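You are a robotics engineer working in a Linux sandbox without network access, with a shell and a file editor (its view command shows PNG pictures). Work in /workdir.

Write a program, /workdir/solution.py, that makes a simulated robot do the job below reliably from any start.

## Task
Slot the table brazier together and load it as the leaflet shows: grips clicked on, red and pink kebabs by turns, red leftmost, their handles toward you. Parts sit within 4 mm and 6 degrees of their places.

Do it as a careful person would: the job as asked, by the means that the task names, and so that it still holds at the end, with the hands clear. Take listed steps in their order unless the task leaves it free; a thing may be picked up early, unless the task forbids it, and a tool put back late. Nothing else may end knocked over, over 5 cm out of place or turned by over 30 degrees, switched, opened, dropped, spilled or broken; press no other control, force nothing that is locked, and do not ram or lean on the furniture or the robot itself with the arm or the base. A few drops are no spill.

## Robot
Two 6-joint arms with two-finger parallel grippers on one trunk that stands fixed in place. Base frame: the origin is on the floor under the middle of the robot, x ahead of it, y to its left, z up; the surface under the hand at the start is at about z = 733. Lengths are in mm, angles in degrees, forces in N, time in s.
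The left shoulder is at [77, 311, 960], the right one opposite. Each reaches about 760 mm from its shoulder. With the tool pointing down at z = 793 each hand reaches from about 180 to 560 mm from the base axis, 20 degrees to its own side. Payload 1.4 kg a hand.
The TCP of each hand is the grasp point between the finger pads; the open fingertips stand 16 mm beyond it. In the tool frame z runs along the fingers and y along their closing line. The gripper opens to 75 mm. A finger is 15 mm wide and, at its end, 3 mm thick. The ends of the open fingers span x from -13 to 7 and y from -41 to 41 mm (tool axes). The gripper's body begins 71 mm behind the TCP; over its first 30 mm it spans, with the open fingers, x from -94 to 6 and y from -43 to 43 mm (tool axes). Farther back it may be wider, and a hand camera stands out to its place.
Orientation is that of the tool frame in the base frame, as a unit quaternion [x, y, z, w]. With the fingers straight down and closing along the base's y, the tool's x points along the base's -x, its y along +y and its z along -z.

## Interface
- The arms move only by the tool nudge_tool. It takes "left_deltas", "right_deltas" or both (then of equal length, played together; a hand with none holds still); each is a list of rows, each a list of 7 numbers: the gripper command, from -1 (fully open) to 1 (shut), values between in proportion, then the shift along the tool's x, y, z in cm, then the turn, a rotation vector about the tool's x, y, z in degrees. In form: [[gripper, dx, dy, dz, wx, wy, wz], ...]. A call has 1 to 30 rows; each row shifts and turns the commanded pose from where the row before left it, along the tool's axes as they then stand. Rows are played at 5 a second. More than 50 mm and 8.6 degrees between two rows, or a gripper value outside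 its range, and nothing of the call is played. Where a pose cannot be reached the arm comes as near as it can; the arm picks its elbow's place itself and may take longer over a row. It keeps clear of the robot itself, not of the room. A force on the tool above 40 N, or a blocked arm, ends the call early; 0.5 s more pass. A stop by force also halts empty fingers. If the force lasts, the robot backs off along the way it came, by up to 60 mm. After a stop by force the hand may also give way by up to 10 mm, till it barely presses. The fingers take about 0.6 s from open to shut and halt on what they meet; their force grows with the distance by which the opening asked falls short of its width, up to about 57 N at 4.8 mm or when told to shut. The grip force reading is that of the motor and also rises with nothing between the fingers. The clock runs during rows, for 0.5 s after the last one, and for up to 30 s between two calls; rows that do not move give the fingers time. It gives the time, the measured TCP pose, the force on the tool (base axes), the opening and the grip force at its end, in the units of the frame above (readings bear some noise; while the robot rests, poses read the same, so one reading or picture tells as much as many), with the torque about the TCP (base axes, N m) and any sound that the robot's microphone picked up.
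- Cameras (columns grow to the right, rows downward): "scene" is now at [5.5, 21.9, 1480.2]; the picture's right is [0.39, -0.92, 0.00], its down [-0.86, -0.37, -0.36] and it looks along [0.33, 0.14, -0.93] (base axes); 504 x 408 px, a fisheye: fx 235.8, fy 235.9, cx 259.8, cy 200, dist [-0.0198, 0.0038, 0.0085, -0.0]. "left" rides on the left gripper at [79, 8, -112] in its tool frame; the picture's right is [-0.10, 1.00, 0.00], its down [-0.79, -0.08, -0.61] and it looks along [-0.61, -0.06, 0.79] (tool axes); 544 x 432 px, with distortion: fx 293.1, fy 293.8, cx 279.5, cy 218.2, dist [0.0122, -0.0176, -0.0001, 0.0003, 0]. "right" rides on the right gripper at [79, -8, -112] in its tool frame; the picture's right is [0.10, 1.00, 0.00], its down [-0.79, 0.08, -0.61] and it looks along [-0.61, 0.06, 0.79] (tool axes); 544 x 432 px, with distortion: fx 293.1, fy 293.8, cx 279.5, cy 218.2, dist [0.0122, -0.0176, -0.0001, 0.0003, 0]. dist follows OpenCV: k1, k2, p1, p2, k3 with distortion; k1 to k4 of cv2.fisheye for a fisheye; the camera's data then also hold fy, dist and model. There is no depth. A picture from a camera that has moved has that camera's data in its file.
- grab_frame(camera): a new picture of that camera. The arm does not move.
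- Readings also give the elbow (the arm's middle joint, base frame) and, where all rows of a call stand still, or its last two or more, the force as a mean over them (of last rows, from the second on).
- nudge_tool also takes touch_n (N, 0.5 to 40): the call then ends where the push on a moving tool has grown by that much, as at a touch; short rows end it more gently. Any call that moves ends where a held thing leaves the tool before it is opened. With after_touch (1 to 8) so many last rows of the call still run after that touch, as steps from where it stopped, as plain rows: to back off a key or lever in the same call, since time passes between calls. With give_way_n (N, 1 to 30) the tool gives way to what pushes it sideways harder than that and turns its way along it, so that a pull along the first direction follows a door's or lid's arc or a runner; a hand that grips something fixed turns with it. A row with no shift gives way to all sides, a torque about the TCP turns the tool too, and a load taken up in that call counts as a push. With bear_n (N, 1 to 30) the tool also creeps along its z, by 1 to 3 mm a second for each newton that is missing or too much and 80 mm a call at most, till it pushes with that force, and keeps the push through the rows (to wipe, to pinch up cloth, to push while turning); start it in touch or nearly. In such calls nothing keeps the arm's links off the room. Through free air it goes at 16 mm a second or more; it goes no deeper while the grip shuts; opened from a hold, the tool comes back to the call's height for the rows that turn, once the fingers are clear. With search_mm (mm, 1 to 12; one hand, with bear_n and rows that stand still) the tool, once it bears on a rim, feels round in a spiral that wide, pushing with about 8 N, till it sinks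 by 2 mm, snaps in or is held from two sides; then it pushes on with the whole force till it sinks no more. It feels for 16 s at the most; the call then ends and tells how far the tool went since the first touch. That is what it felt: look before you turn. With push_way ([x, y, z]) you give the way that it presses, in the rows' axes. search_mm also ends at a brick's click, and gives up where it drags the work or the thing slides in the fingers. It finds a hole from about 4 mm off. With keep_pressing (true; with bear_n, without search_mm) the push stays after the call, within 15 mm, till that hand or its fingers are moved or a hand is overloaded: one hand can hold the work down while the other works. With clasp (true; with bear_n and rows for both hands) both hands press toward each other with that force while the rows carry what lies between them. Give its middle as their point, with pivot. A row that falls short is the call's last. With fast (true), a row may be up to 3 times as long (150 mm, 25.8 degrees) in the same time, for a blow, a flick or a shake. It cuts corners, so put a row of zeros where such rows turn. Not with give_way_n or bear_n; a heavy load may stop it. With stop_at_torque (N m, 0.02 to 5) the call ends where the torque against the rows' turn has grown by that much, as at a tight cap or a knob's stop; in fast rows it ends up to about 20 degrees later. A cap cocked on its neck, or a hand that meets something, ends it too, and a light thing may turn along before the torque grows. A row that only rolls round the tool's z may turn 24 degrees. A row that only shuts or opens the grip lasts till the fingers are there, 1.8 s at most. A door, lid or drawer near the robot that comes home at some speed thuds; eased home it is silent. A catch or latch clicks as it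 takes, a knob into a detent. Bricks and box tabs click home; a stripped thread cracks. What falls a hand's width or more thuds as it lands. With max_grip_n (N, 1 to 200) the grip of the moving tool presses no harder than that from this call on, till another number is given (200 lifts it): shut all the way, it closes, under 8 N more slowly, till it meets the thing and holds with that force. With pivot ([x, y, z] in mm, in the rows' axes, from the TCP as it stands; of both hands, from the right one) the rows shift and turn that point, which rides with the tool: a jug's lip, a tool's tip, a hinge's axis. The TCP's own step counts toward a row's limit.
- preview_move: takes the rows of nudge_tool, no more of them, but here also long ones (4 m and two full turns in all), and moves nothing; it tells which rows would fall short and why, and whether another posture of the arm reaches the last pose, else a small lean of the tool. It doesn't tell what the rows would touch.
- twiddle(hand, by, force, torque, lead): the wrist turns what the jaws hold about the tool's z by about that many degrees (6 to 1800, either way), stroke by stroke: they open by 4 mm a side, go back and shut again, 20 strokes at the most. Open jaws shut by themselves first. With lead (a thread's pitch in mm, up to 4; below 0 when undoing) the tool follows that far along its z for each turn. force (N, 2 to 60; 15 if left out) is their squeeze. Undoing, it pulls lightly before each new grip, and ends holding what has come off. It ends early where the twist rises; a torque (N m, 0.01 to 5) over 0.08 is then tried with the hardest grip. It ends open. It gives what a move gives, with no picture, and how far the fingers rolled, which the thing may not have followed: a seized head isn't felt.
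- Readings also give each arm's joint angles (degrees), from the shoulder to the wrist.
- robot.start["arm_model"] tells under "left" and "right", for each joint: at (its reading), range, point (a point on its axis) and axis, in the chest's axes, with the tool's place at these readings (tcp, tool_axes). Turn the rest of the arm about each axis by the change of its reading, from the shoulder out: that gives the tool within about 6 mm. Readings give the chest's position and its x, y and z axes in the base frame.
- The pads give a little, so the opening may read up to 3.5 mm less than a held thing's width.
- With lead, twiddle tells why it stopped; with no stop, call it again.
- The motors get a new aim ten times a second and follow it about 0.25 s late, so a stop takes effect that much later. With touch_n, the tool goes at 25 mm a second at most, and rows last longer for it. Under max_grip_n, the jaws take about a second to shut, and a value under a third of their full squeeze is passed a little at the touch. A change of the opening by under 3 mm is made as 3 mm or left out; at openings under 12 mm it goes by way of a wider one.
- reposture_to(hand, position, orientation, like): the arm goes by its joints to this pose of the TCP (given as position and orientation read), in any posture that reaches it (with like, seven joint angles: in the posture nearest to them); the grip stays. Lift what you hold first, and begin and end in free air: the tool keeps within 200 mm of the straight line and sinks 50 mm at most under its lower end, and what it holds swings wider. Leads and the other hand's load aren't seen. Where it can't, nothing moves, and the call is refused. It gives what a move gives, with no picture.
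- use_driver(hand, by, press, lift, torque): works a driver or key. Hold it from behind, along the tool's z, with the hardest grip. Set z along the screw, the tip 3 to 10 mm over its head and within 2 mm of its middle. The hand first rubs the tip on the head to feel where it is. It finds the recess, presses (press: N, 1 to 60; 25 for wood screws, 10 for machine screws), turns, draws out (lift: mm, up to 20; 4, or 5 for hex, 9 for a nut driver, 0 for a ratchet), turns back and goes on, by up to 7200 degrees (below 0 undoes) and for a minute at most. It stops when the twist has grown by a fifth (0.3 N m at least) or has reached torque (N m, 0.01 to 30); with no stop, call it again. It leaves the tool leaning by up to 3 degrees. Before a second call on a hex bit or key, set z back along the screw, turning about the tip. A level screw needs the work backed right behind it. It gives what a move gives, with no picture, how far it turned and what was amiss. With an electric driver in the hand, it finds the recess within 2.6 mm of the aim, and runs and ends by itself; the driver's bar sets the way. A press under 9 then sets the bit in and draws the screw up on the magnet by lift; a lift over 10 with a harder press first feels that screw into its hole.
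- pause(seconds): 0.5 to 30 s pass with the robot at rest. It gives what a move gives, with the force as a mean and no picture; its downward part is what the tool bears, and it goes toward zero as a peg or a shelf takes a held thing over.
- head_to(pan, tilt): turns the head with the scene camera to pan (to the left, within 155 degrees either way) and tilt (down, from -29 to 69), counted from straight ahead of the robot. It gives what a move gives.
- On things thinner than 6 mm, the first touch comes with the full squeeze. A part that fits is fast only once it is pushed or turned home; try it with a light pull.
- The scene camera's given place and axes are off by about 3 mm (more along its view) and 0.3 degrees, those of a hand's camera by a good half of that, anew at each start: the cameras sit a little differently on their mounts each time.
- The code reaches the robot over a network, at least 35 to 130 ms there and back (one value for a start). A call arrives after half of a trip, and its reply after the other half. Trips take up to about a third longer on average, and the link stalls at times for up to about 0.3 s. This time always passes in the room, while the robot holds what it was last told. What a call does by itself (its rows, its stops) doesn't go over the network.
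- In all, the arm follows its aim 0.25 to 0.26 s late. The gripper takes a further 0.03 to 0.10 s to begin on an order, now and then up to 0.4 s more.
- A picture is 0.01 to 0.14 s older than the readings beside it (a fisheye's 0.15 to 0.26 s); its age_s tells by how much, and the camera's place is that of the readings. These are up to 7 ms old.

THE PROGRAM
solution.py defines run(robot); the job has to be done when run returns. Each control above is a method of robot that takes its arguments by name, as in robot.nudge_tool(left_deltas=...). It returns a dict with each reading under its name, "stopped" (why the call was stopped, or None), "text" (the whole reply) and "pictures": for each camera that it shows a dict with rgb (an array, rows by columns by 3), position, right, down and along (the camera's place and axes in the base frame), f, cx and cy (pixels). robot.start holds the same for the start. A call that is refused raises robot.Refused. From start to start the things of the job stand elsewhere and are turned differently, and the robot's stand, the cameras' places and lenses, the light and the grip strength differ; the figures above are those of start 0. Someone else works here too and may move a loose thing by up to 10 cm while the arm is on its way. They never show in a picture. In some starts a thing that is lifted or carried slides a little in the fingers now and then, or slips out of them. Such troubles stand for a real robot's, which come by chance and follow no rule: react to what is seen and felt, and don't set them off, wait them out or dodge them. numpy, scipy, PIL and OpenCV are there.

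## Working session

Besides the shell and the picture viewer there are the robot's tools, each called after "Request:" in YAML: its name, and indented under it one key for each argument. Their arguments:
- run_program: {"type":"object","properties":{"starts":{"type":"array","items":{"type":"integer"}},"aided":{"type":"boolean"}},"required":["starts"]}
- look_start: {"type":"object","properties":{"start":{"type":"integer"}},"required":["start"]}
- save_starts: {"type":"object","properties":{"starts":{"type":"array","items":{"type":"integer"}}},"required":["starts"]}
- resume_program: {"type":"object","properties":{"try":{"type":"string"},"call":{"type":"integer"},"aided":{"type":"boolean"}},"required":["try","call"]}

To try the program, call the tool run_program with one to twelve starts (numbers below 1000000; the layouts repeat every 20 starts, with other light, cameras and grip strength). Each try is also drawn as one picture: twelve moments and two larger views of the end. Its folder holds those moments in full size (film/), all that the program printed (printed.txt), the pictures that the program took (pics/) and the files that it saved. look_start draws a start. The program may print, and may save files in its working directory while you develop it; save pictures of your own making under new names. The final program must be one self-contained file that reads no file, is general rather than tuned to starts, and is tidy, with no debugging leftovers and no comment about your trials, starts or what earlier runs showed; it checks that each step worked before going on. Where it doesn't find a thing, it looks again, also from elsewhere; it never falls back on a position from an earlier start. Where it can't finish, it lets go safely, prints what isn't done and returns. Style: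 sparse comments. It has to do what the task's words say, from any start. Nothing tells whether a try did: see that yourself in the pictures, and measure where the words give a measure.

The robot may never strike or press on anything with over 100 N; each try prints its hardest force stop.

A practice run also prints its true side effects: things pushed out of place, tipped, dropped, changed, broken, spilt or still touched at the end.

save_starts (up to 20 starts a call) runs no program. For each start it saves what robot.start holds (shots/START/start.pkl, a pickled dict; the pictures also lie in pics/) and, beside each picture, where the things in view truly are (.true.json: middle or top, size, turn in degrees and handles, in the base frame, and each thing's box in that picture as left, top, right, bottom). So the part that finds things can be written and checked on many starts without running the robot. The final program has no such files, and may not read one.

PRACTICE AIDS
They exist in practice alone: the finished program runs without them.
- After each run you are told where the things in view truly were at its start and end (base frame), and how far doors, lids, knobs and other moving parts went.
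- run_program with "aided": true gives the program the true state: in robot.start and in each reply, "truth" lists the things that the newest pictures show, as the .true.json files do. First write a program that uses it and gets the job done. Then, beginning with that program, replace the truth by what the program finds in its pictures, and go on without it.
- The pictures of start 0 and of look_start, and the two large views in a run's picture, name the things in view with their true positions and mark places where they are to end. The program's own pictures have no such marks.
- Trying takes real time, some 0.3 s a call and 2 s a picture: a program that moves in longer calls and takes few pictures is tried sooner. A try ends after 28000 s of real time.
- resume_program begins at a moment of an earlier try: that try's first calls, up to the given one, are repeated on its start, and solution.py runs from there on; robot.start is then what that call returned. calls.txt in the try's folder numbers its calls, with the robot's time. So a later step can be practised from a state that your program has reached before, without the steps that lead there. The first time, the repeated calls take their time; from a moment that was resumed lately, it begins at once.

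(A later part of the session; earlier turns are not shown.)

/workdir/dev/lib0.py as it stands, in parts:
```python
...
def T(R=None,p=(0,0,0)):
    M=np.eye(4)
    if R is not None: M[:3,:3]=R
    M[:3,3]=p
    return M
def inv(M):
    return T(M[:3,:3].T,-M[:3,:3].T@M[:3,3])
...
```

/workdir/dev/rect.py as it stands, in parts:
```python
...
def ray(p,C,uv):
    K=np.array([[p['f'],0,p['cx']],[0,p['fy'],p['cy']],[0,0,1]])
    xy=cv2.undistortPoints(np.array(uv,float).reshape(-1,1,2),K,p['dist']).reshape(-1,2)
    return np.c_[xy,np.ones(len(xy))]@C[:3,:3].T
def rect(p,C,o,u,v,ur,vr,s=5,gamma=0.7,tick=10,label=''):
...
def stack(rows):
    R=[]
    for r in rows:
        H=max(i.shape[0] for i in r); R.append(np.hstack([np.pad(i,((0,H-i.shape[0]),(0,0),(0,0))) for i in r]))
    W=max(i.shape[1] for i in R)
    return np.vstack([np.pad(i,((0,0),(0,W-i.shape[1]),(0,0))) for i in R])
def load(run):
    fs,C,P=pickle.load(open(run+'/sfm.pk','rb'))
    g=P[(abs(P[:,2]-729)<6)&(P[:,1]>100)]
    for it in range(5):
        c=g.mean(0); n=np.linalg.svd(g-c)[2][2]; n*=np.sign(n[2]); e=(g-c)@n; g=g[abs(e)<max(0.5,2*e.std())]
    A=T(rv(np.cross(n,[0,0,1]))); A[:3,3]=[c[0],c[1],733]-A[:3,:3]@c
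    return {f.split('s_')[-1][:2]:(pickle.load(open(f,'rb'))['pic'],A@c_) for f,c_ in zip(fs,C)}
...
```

View /workdir/v/a.png

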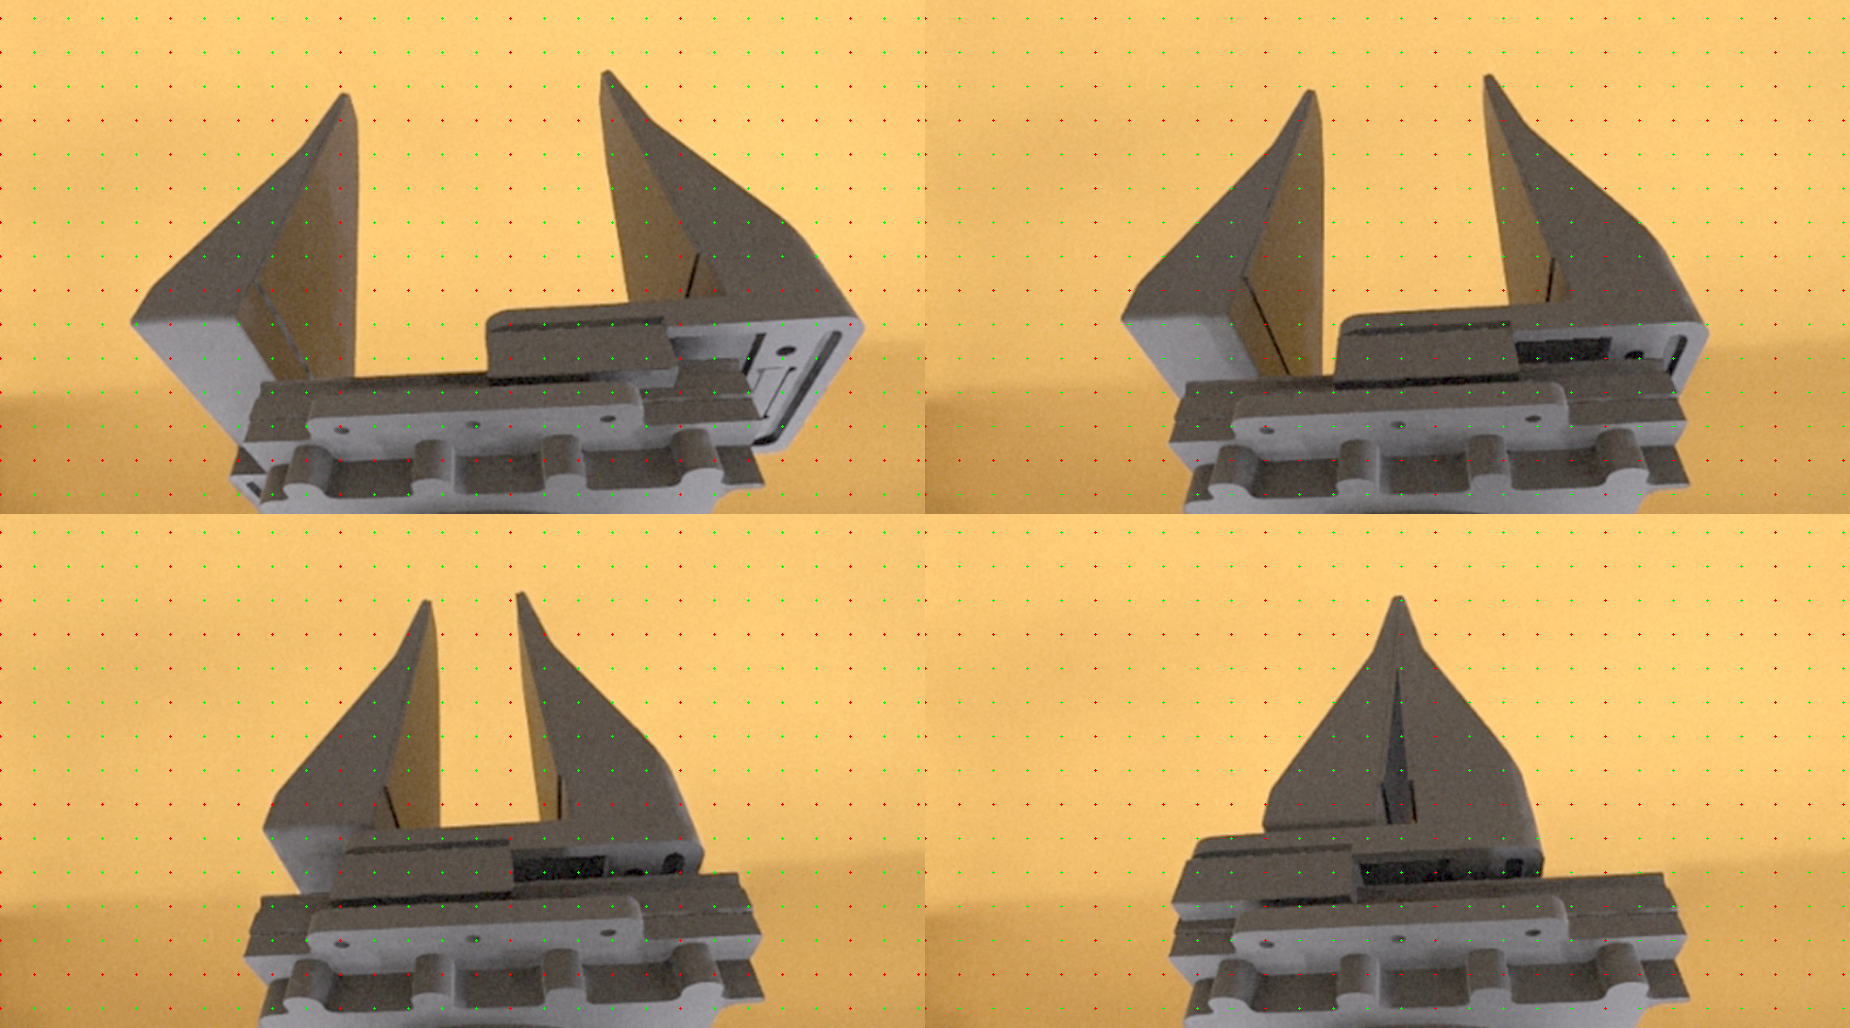

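View /workdir/v/b.png

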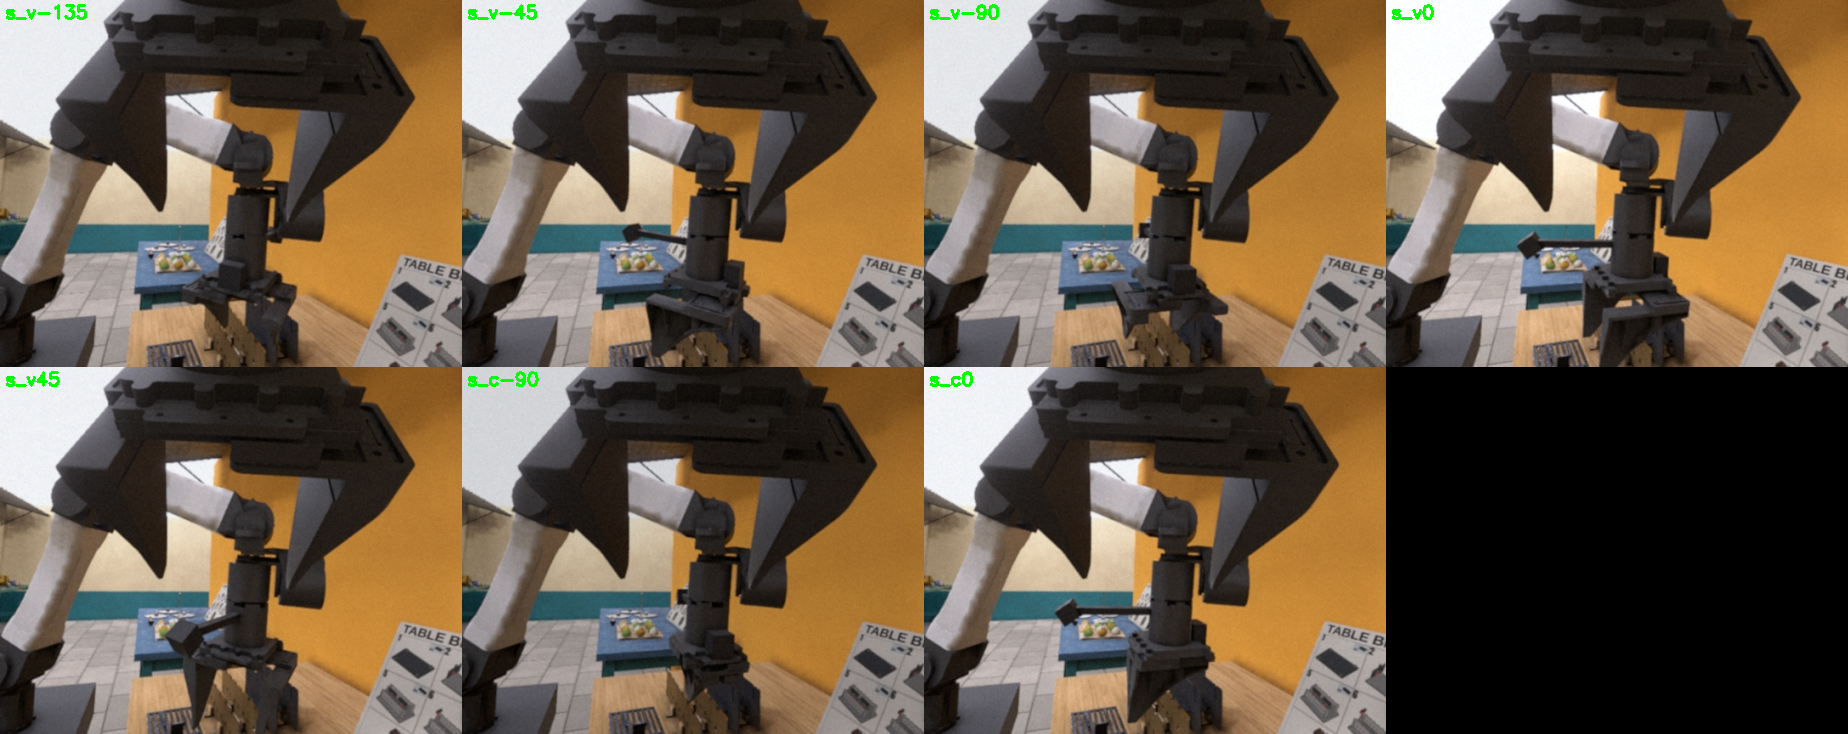

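```bash
cd /workdir; python3 - <<'EOF'
import sys; sys.path.insert(0,'/workdir/dev')
from rect import *
np.set_printoptions(suppress=True,linewidth=200)
def L(n): return pickle.load(open(f'runs/007_start14/s_{n}.pkl','rb'))
def pose(l,h): return T(Rot.from_quat(l[h+'_orientation']).as_matrix(),l[h+'_position'])
def cam(p): return T(np.array([p[a] for a in('right','down','along')]).T,p['position'])
d=L('left75');p=d['pic'];M=inv(pose(d['last'],'left'))@cam(p); print(M.round(4)); M[:3,3]=[79,8,-112]
dr=L('right75');print((inv(pose(dr['last'],'right'))@cam(dr['pic'])).round(4))
def px(x,y): return [(x%925+.5)/1.7-.5,(y%514+220+.5)/1.7-.5]
def tri(a,b,dy):
    ra=ray(p,M,px(*a))[0];rb=ray(p,M,px(*b))[0]
    t=np.linalg.lstsq(np.c_[ra,-rb],[0,dy,0],rcond=None)[0]
    return (M[:3,3]+t[0]*ra).round(1)
for n,a,b,dy in [('Ltip',(345,93),(1396,596),-37.5),('Rtip',(607,70),(1400,596),37.5),('Lknee',(302,148),(1372,652),-37.5),('Rknee',(650,121),(1424,650),37.5),('Lsh',(152,289),(1271,791),-37.5),('Lcorner',(131,321),(1263,826),-37.5),('Rsh',(793,223),(1520,771),37.5),('Rcorner',(865,326),(1544,858),37.5),('Lin',(260,284),(1383,786),-37.5),('Rin',(698,254),(1413,783),37.5),('slide',(488,318),(1197,843),37.5),('Lpad',(358,125),(1323,122),-12.5),('Rpad',(600,102),(1484,105),12.5)]:
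    print(n,tri(a,b,dy))
ims=[]
for n,u,o in(('v0',0,[0,0,0]),('c0',0,[0,0,0]),('v-90',1,[-44,0,0]),('c-90',1,[-44,0,0])):
    d=L(n);A=pose(d['last'],'left')
    ims.append(rect(d['pic'],cam(d['pic']),A[:3,:3]@o+A[:3,3],A[:3,u],-A[:3,2],(-150,120) if u==0 else (-100,100),(-30,290),2,gamma=0.5,tick=20,label=n))
cv2.imwrite('v/a.png',stack([ims]))
EOF
```

```text
[[  -0.0977   -0.7857   -0.6108   80.73  ]
 [   0.9952   -0.0756   -0.0619    7.8219]
 [   0.0023   -0.6139    0.7893 -111.0914]
 [   0.        0.        0.        1.    ]]
[[   0.0967   -0.7852   -0.6117   79.8029]
 [   0.9952    0.0779    0.0574   -7.2939]
 [   0.0026   -0.6143    0.789  -112.6635]
 [   0.        0.        0.        1.    ]]
Ltip [  6.2 -38.3  15. ]
Rtip [ 7.3 38.  13.4]
Lknee [  5.8 -44.2 -10.5]
Rknee [ 5.2 43.9 -9.8]
Lsh [  6.9 -60.7 -53.6]
Lcorner [  7.5 -60.4 -60.9]
Rsh [  5.6  60.3 -46.4]
Rcorner [  5.3  60.8 -67.8]
Lin [  6.1 -40.  -53.3]
Rin [  6.6  40.5 -53. ]
slide [  5.5   2.8 -62.9]
Lpad [ -5.  -37.   14.2]
Rpad [-6.4 37.7 18.2]
```

View /workdir/v/a.png

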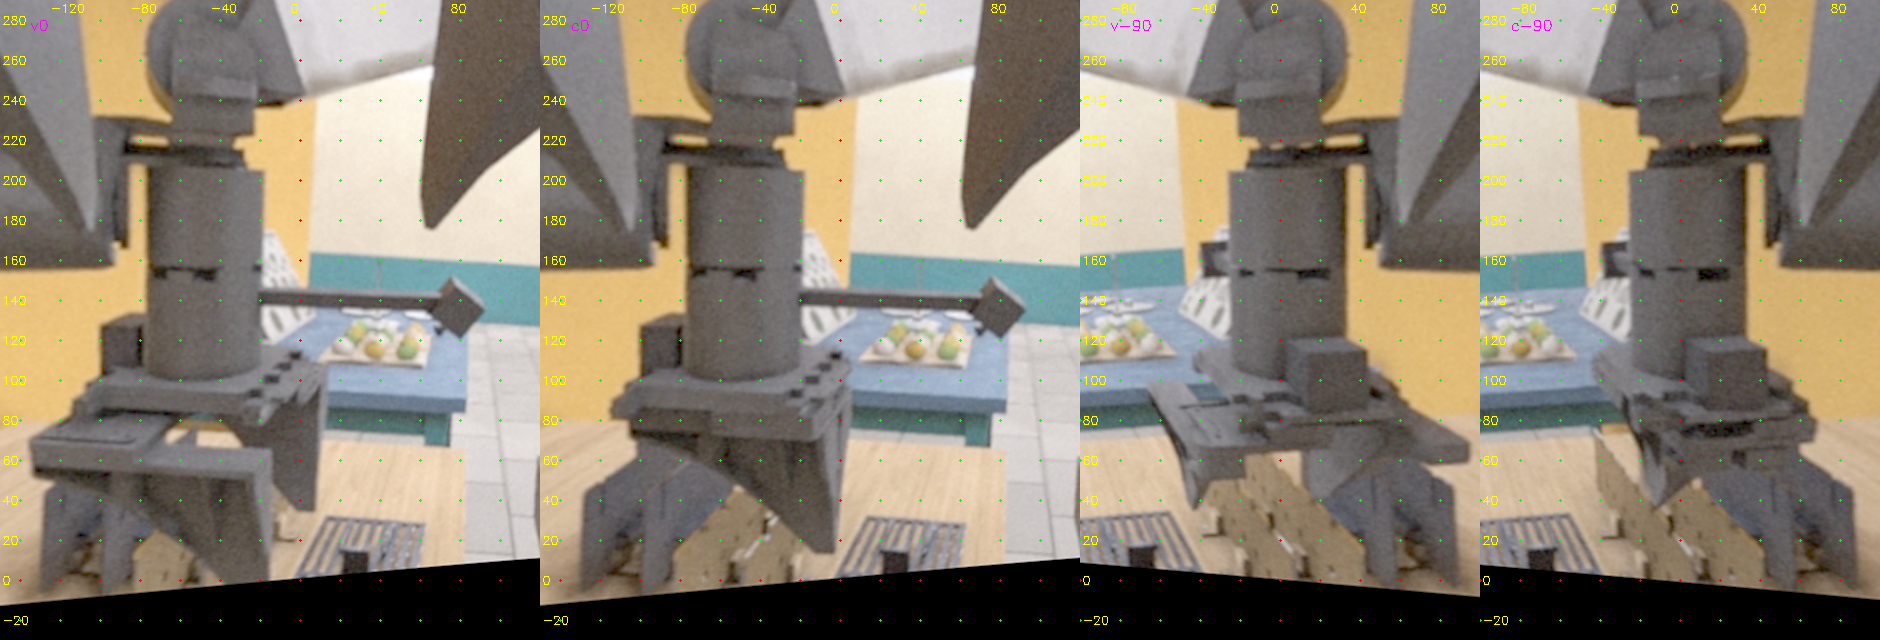

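```bash
cd /workdir
python3 - <<'EOF'
import cv2,numpy as np,pickle,json
for h in ('left','right'):
    G=[cv2.cvtColor(pickle.load(open(f'shots/{s}/start.pkl','rb'))['pictures'][h]['rgb'],cv2.COLOR_RGB2GRAY).astype(np.float32) for s in range(20)]
    def f(g):
        g=cv2.GaussianBlur(np.log(g+10),(0,0),1); return np.hypot(cv2.Sobel(g,-1,1,0),cv2.Sobel(g,-1,0,1))
    ref=f(G[14]); out=[]
    for g in G:
        r=cv2.matchTemplate(f(g)[355:430,150:430],ref[365:420,165:415],cv2.TM_CCOEFF_NORMED)
        y,x=np.unravel_index(r.argmax(),r.shape); out.append((int(x-15),int(y-10),round(float(r.max()),2)))
    print(h,out)
EOF
```

```text
left [(0, 6, 0.68), (-4, -4, 0.03), (-1, 1, 0.8), (5, 10, 0.43), (1, -2, 0.79), (-3, 3, 0.65), (4, 10, 0.35), (2, 10, 0.27), (8, 10, 0.22), (2, 2, 0.66), (1, -3, 0.86), (15, 10, 0.1), (-5, 10, 0.4), (10, 3, 0.6), (0, 0, 1.0), (-3, 6, 0.77), (0, 10, 0.58), (3, 4, 0.74), (-8, -2, 0.75), (5, 10, 0.5)]
right [(8, 10, 0.33), (2, 10, 0.26), (14, 10, 0.4), (8, 10, 0.2), (3, 10, 0.54), (6, 10, 0.43), (13, 10, 0.33), (-2, 7, 0.78), (5, 10, 0.24), (4, 10, 0.25), (9, 8, 0.63), (1, 10, 0.2), (4, 10, 0.15), (5, 10, 0.45), (0, 0, 1.0), (6, 10, 0.43), (-2, 8, 0.73), (7, 10, 0.49), (3, 10, 0.33), (5, 10, 0.51)]
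```

```bash
cd /workdir; ls . dev runs v | head -150
```

```text
.:
dev
pics
runs
shots
solution.py
start0
truths.txt
v

dev:
__pycache__
lib0.py
mont.py
rect.py
sfm.py

runs:
002_start1
003_start14
004_start14
005_start14
007_start14

v:
a.png
b.png
c.png
m0.png
m1.png
m2.png
m3.png
m4.png
```

```bash
cd /workdir; cat dev/lib0.py; cat dev/rect.py; cat dev/mont.py
```

```text
import numpy as np, pickle, cv2
from scipy.spatial.transform import Rotation as Rot
def T(R=None,p=(0,0,0)):
    M=np.eye(4)
    if R is not None: M[:3,:3]=R
    M[:3,3]=p
    return M
def inv(M):
    return T(M[:3,:3].T,-M[:3,:3].T@M[:3,3])
def rv(v): return Rot.from_rotvec(np.asarray(v,float)).as_matrix()
def Rx(a): return rv([np.radians(a),0,0])
def Ry(a): return rv([0,np.radians(a),0])
def Rz(a): return rv([0,0,np.radians(a)])
def logR(R): return Rot.from_matrix(R).as_rotvec()
DOWN=np.diag([-1.,1,-1])
CAMP={'left':np.array([79.,8,-112]),'right':np.array([79.,-8,-112])}
class Kin:
    def __init__(s,m,chest):
        idx=[0,1,3,4,5,6]
        s.q0=np.radians(np.array(m['at'])[idx]); s.lim=np.radians(np.array(m['range'])[idx])
        s.pt=np.array(m['point'])[idx]+chest; s.ax=np.array(m['axis'])[idx]
        s.ax/=np.linalg.norm(s.ax,axis=1)[:,None]
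        U,_,V=np.linalg.svd(np.array(m['tool_axes']).T)
        s.M=T(U@V,np.array(m['tcp'])+chest)
    def fk(s,q,jac=False):
        A=np.eye(4); ax=[];pt=[]
        for i in range(6):
            ax.append(A[:3,:3]@s.ax[i]); pt.append(A[:3,:3]@s.pt[i]+A[:3,3])
            R=cv2.Rodrigues(s.ax[i]*(q[i]-s.q0[i]))[0]
            A=A@T(R,s.pt[i]-R@s.pt[i])
        A=A@s.M
        if not jac: return A
        ax=np.array(ax);pt=np.array(pt)
        return A,np.vstack([np.cross(ax,A[:3,3]-pt).T,ax.T])
    def ik(s,G,q,margin=0.02):
        q=np.array(q,float)
        W=np.array([1,1,1,200,200,200.])
        for it in range(60):
            A,J=s.fk(q,True)
            e=np.r_[G[:3,3]-A[:3,3],logR(G[:3,:3]@A[:3,:3].T)]*W
            if np.linalg.norm(e)<0.05: break
            Jw=J*W[:,None]
            d=np.linalg.solve(Jw.T@Jw+25*np.eye(6),Jw.T@e)
            d*=min(1,0.4/np.abs(d).max())
            q=np.clip(q+d,s.lim[:,0]+margin,s.lim[:,1]-margin)
        return q,np.linalg.norm(e)
class Bot:
    def __init__(s,robot):
        s.r=robot; s.last=robot.start
        s.cmd={h:s.pose(h) for h in('left','right')}
        s.g={'left':-1,'right':-1}
        am=robot.start.get('arm_model') or pickle.load(open('/workdir/shots/0/start.pkl','rb'))['arm_model']
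        s.kin={h:Kin(am[h],np.array([0,0,960.])) for h in s.cmd}
        s.n=0
    def pose(s,h):
        return T(Rot.from_quat(s.last[h+'_orientation']).as_matrix(),s.last[h+'_position'])
    def q(s,h): return np.radians(np.array(s.last[h+'_joint angles'])[[0,1,3,4,5,6]])
    def rows(s,h,A,B,step=30,ang=7):
        D=inv(A)@B; w=logR(D[:3,:3])
        n=max(1,int(np.ceil(max(np.linalg.norm(D[:3,3])/step,np.degrees(np.linalg.norm(w))/ang))))
        out=[];P=A
        for i in range(1,n+1):
            Q=A@T(rv(w*i/n),D[:3,3]*i/n); d=inv(P)@Q; P=Q
            out.append([float(s.g[h]),*map(float,d[:3,3]/10),*map(float,np.degrees(logR(d[:3,:3])))])
        return out
    def move(s,h,G,step=30,ang=7,**kw):
        rows=s.rows(h,s.cmd[h],G,step,ang)
        while rows:
            s.last=s.r.nudge_tool(**{h+'_deltas':rows[:30]},**kw); rows=rows[30:]
            if s.last['stopped']:
                print('STOP',h,s.last['stopped']); s.cmd[h]=s.pose(h); return False
        s.cmd[h]=G.copy()
        e=inv(G)@s.pose(h)
        if np.linalg.norm(e[:3,3])>15 or np.linalg.norm(logR(e[:3,:3]))>0.06:
            print('SHORT',h,e[:3,3].round(1),np.degrees(logR(e[:3,:3])).round(1),s.last[h+'_joint angles']); s.cmd[h]=s.pose(h)
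        return True
    def grip(s,h,g,**kw):
        s.g[h]=g
        s.last=s.r.nudge_tool(**{h+'_deltas':[[float(g),0,0,0,0,0,0]]*3},**kw)
    def shot(s,cam,name=None):
        s.last=s.r.pause(seconds=0.5)
        r=s.r.grab_frame(camera=cam); p=r['pictures'][cam]
        name=name or f'{s.n:03d}'; s.n+=1
        pickle.dump(dict(pic=p,last={k:v for k,v in s.last.items() if k!='pictures'},cam=cam,truth=r.get('truth')),open(f's_{name}.pkl','wb'))
        return p
def cam_at(h,campos,R):
    return T(R,np.array(campos,float)-R@CAMP[h])
def view_pose(h,P,d,yaw,pitch,off=20):
    "tool pose with P at distance d from the camera, `off` degrees from tool z toward the fingers"
    R=Rz(yaw)@Ry(-pitch)@DOWN
    v=R@np.array([-np.sin(np.radians(off)),0,np.cos(np.radians(off))])
    return cam_at(h,np.array(P,float)-d*v,R)
def low(G):
    pts=np.array([[0,41,16],[0,-41,16],[95,0,-100],[-94,43,-71],[-94,-43,-71],[0,0,16]])
    return (pts@G[:3,:3].T+G[:3,3])[:,2].min()
def goview(b,h,G,name,zmin=880,safe=960):
    q,e=b.kin[h].ik(G,b.q(h))
    if e>1 or low(G)<zmin: print('skip',name,round(e),round(low(G))); return
    A=b.cmd[h]
    if np.linalg.norm(A[:3,3]-G[:3,3])>120 or np.linalg.norm(logR(A[:3,:3].T@G[:3,:3]))>0.5:
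        for X in (A,G):
            Y=X.copy(); Y[2,3]+=max(0,900-low(X))
            b.move(h,Y)
    b.move(h,G); b.shot(h,name)
import sys; sys.path.insert(0,'/workdir/dev')
from lib0 import *
def proj(p,C,X):
    Xc=(X-C[:3,3])@C[:3,:3]; x=Xc[...,0]/Xc[...,2];y=Xc[...,1]/Xc[...,2]; r=x*x+y*y
    k1,k2,p1,p2,k3=p['dist']; f=1+k1*r+k2*r*r
    return np.stack([(x*f+2*p1*x*y+p2*(r+2*x*x))*p['f']+p['cx'],(y*f+2*p2*x*y+p1*(r+2*y*y))*p['fy']+p['cy']],-1)
def ray(p,C,uv):
    K=np.array([[p['f'],0,p['cx']],[0,p['fy'],p['cy']],[0,0,1]])
    xy=cv2.undistortPoints(np.array(uv,float).reshape(-1,1,2),K,p['dist']).reshape(-1,2)
    return np.c_[xy,np.ones(len(xy))]@C[:3,:3].T
def rect(p,C,o,u,v,ur,vr,s=5,gamma=0.7,tick=10,label=''):
    a=np.arange(ur[0],ur[1],1/s);b=np.arange(vr[1],vr[0],-1/s)
    X=np.array(o,float)+a[None,:,None]*np.array(u)+b[:,None,None]*np.array(v)
    uv=proj(p,C,X).astype(np.float32)
    im=cv2.remap(p['rgb'][:,:,::-1],uv[...,0],uv[...,1],cv2.INTER_CUBIC)
    im=(255*(im/255.)**gamma).astype(np.uint8)
    for x in range(int(np.ceil(ur[0]/tick))*tick,int(ur[1]),tick):
        px=int(round((x-ur[0])*s))
        if x%(2*tick)==0: cv2.putText(im,str(x),(px-10,12),0,0.4,(0,255,255),1)
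        for y in range(int(np.ceil(vr[0]/tick))*tick,int(vr[1]),tick):
            py=int(round((vr[1]-y)*s)); cv2.circle(im,(px,py),1,(0,255,0) if (x and y) else (0,0,255),-1)
    for y in range(int(np.ceil(vr[0]/tick))*tick,int(vr[1]),tick):
        cv2.putText(im,str(y),(2,int((vr[1]-y)*s)+4),0,0.4,(0,255,255),1)
    cv2.putText(im,label,(30,30),0,0.5,(255,0,255),1)
    return im
def stack(rows):
    R=[]
    for r in rows:
        H=max(i.shape[0] for i in r); R.append(np.hstack([np.pad(i,((0,H-i.shape[0]),(0,0),(0,0))) for i in r]))
    W=max(i.shape[1] for i in R)
    return np.vstack([np.pad(i,((0,0),(0,W-i.shape[1]),(0,0))) for i in R])
def load(run):
    fs,C,P=pickle.load(open(run+'/sfm.pk','rb'))
    g=P[(abs(P[:,2]-729)<6)&(P[:,1]>100)]
    for it in range(5):
        c=g.mean(0); n=np.linalg.svd(g-c)[2][2]; n*=np.sign(n[2]); e=(g-c)@n; g=g[abs(e)<max(0.5,2*e.std())]
    A=T(rv(np.cross(n,[0,0,1]))); A[:3,3]=[c[0],c[1],733]-A[:3,:3]@c
    return {f.split('s_')[-1][:2]:(pickle.load(open(f,'rb'))['pic'],A@c_) for f,c_ in zip(fs,C)}
def load5():
    V=load('/workdir/runs/005_start14')
    A=T(Rz(0.6),[337,403,0])@T(None,[-345,-409,0])
    return {k:(p,A@c) for k,(p,c) in V.items()}
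import sys,glob,pickle,cv2,numpy as np
# usage: mont.py out cols scale files...
out,cols,sc=sys.argv[1],int(sys.argv[2]),float(sys.argv[3])
ims=[]
for f in sys.argv[4:]:
    if f.endswith('pkl'):
        d=pickle.load(open(f,'rb')); im=d['pic']['rgb'][:,:,::-1]
        if d['cam']!='scene': im=im[::-1,::-1]
    else:
        im=cv2.imread(f)
        if f.endswith(('_left.png','_right.png')): im=im[::-1,::-1]
    im=cv2.resize(np.ascontiguousarray(im),None,fx=sc,fy=sc,interpolation=cv2.INTER_CUBIC if sc>1 else cv2.INTER_AREA)
    cv2.putText(im,f.split('/')[-1][:-4],(5,18),0,0.6,(0,255,0),2); ims.append(im)
H=max(i.shape[0] for i in ims);W=max(i.shape[1] for i in ims)
ims=[np.pad(i,((0,H-i.shape[0]),(0,W-i.shape[1]),(0,0))) for i in ims]
while len(ims)%cols: ims.append(np.zeros_like(ims[0]))
cv2.imwrite(out,np.vstack([np.hstack(ims[i:i+cols]) for i in range(0,len(ims),cols)]))
```

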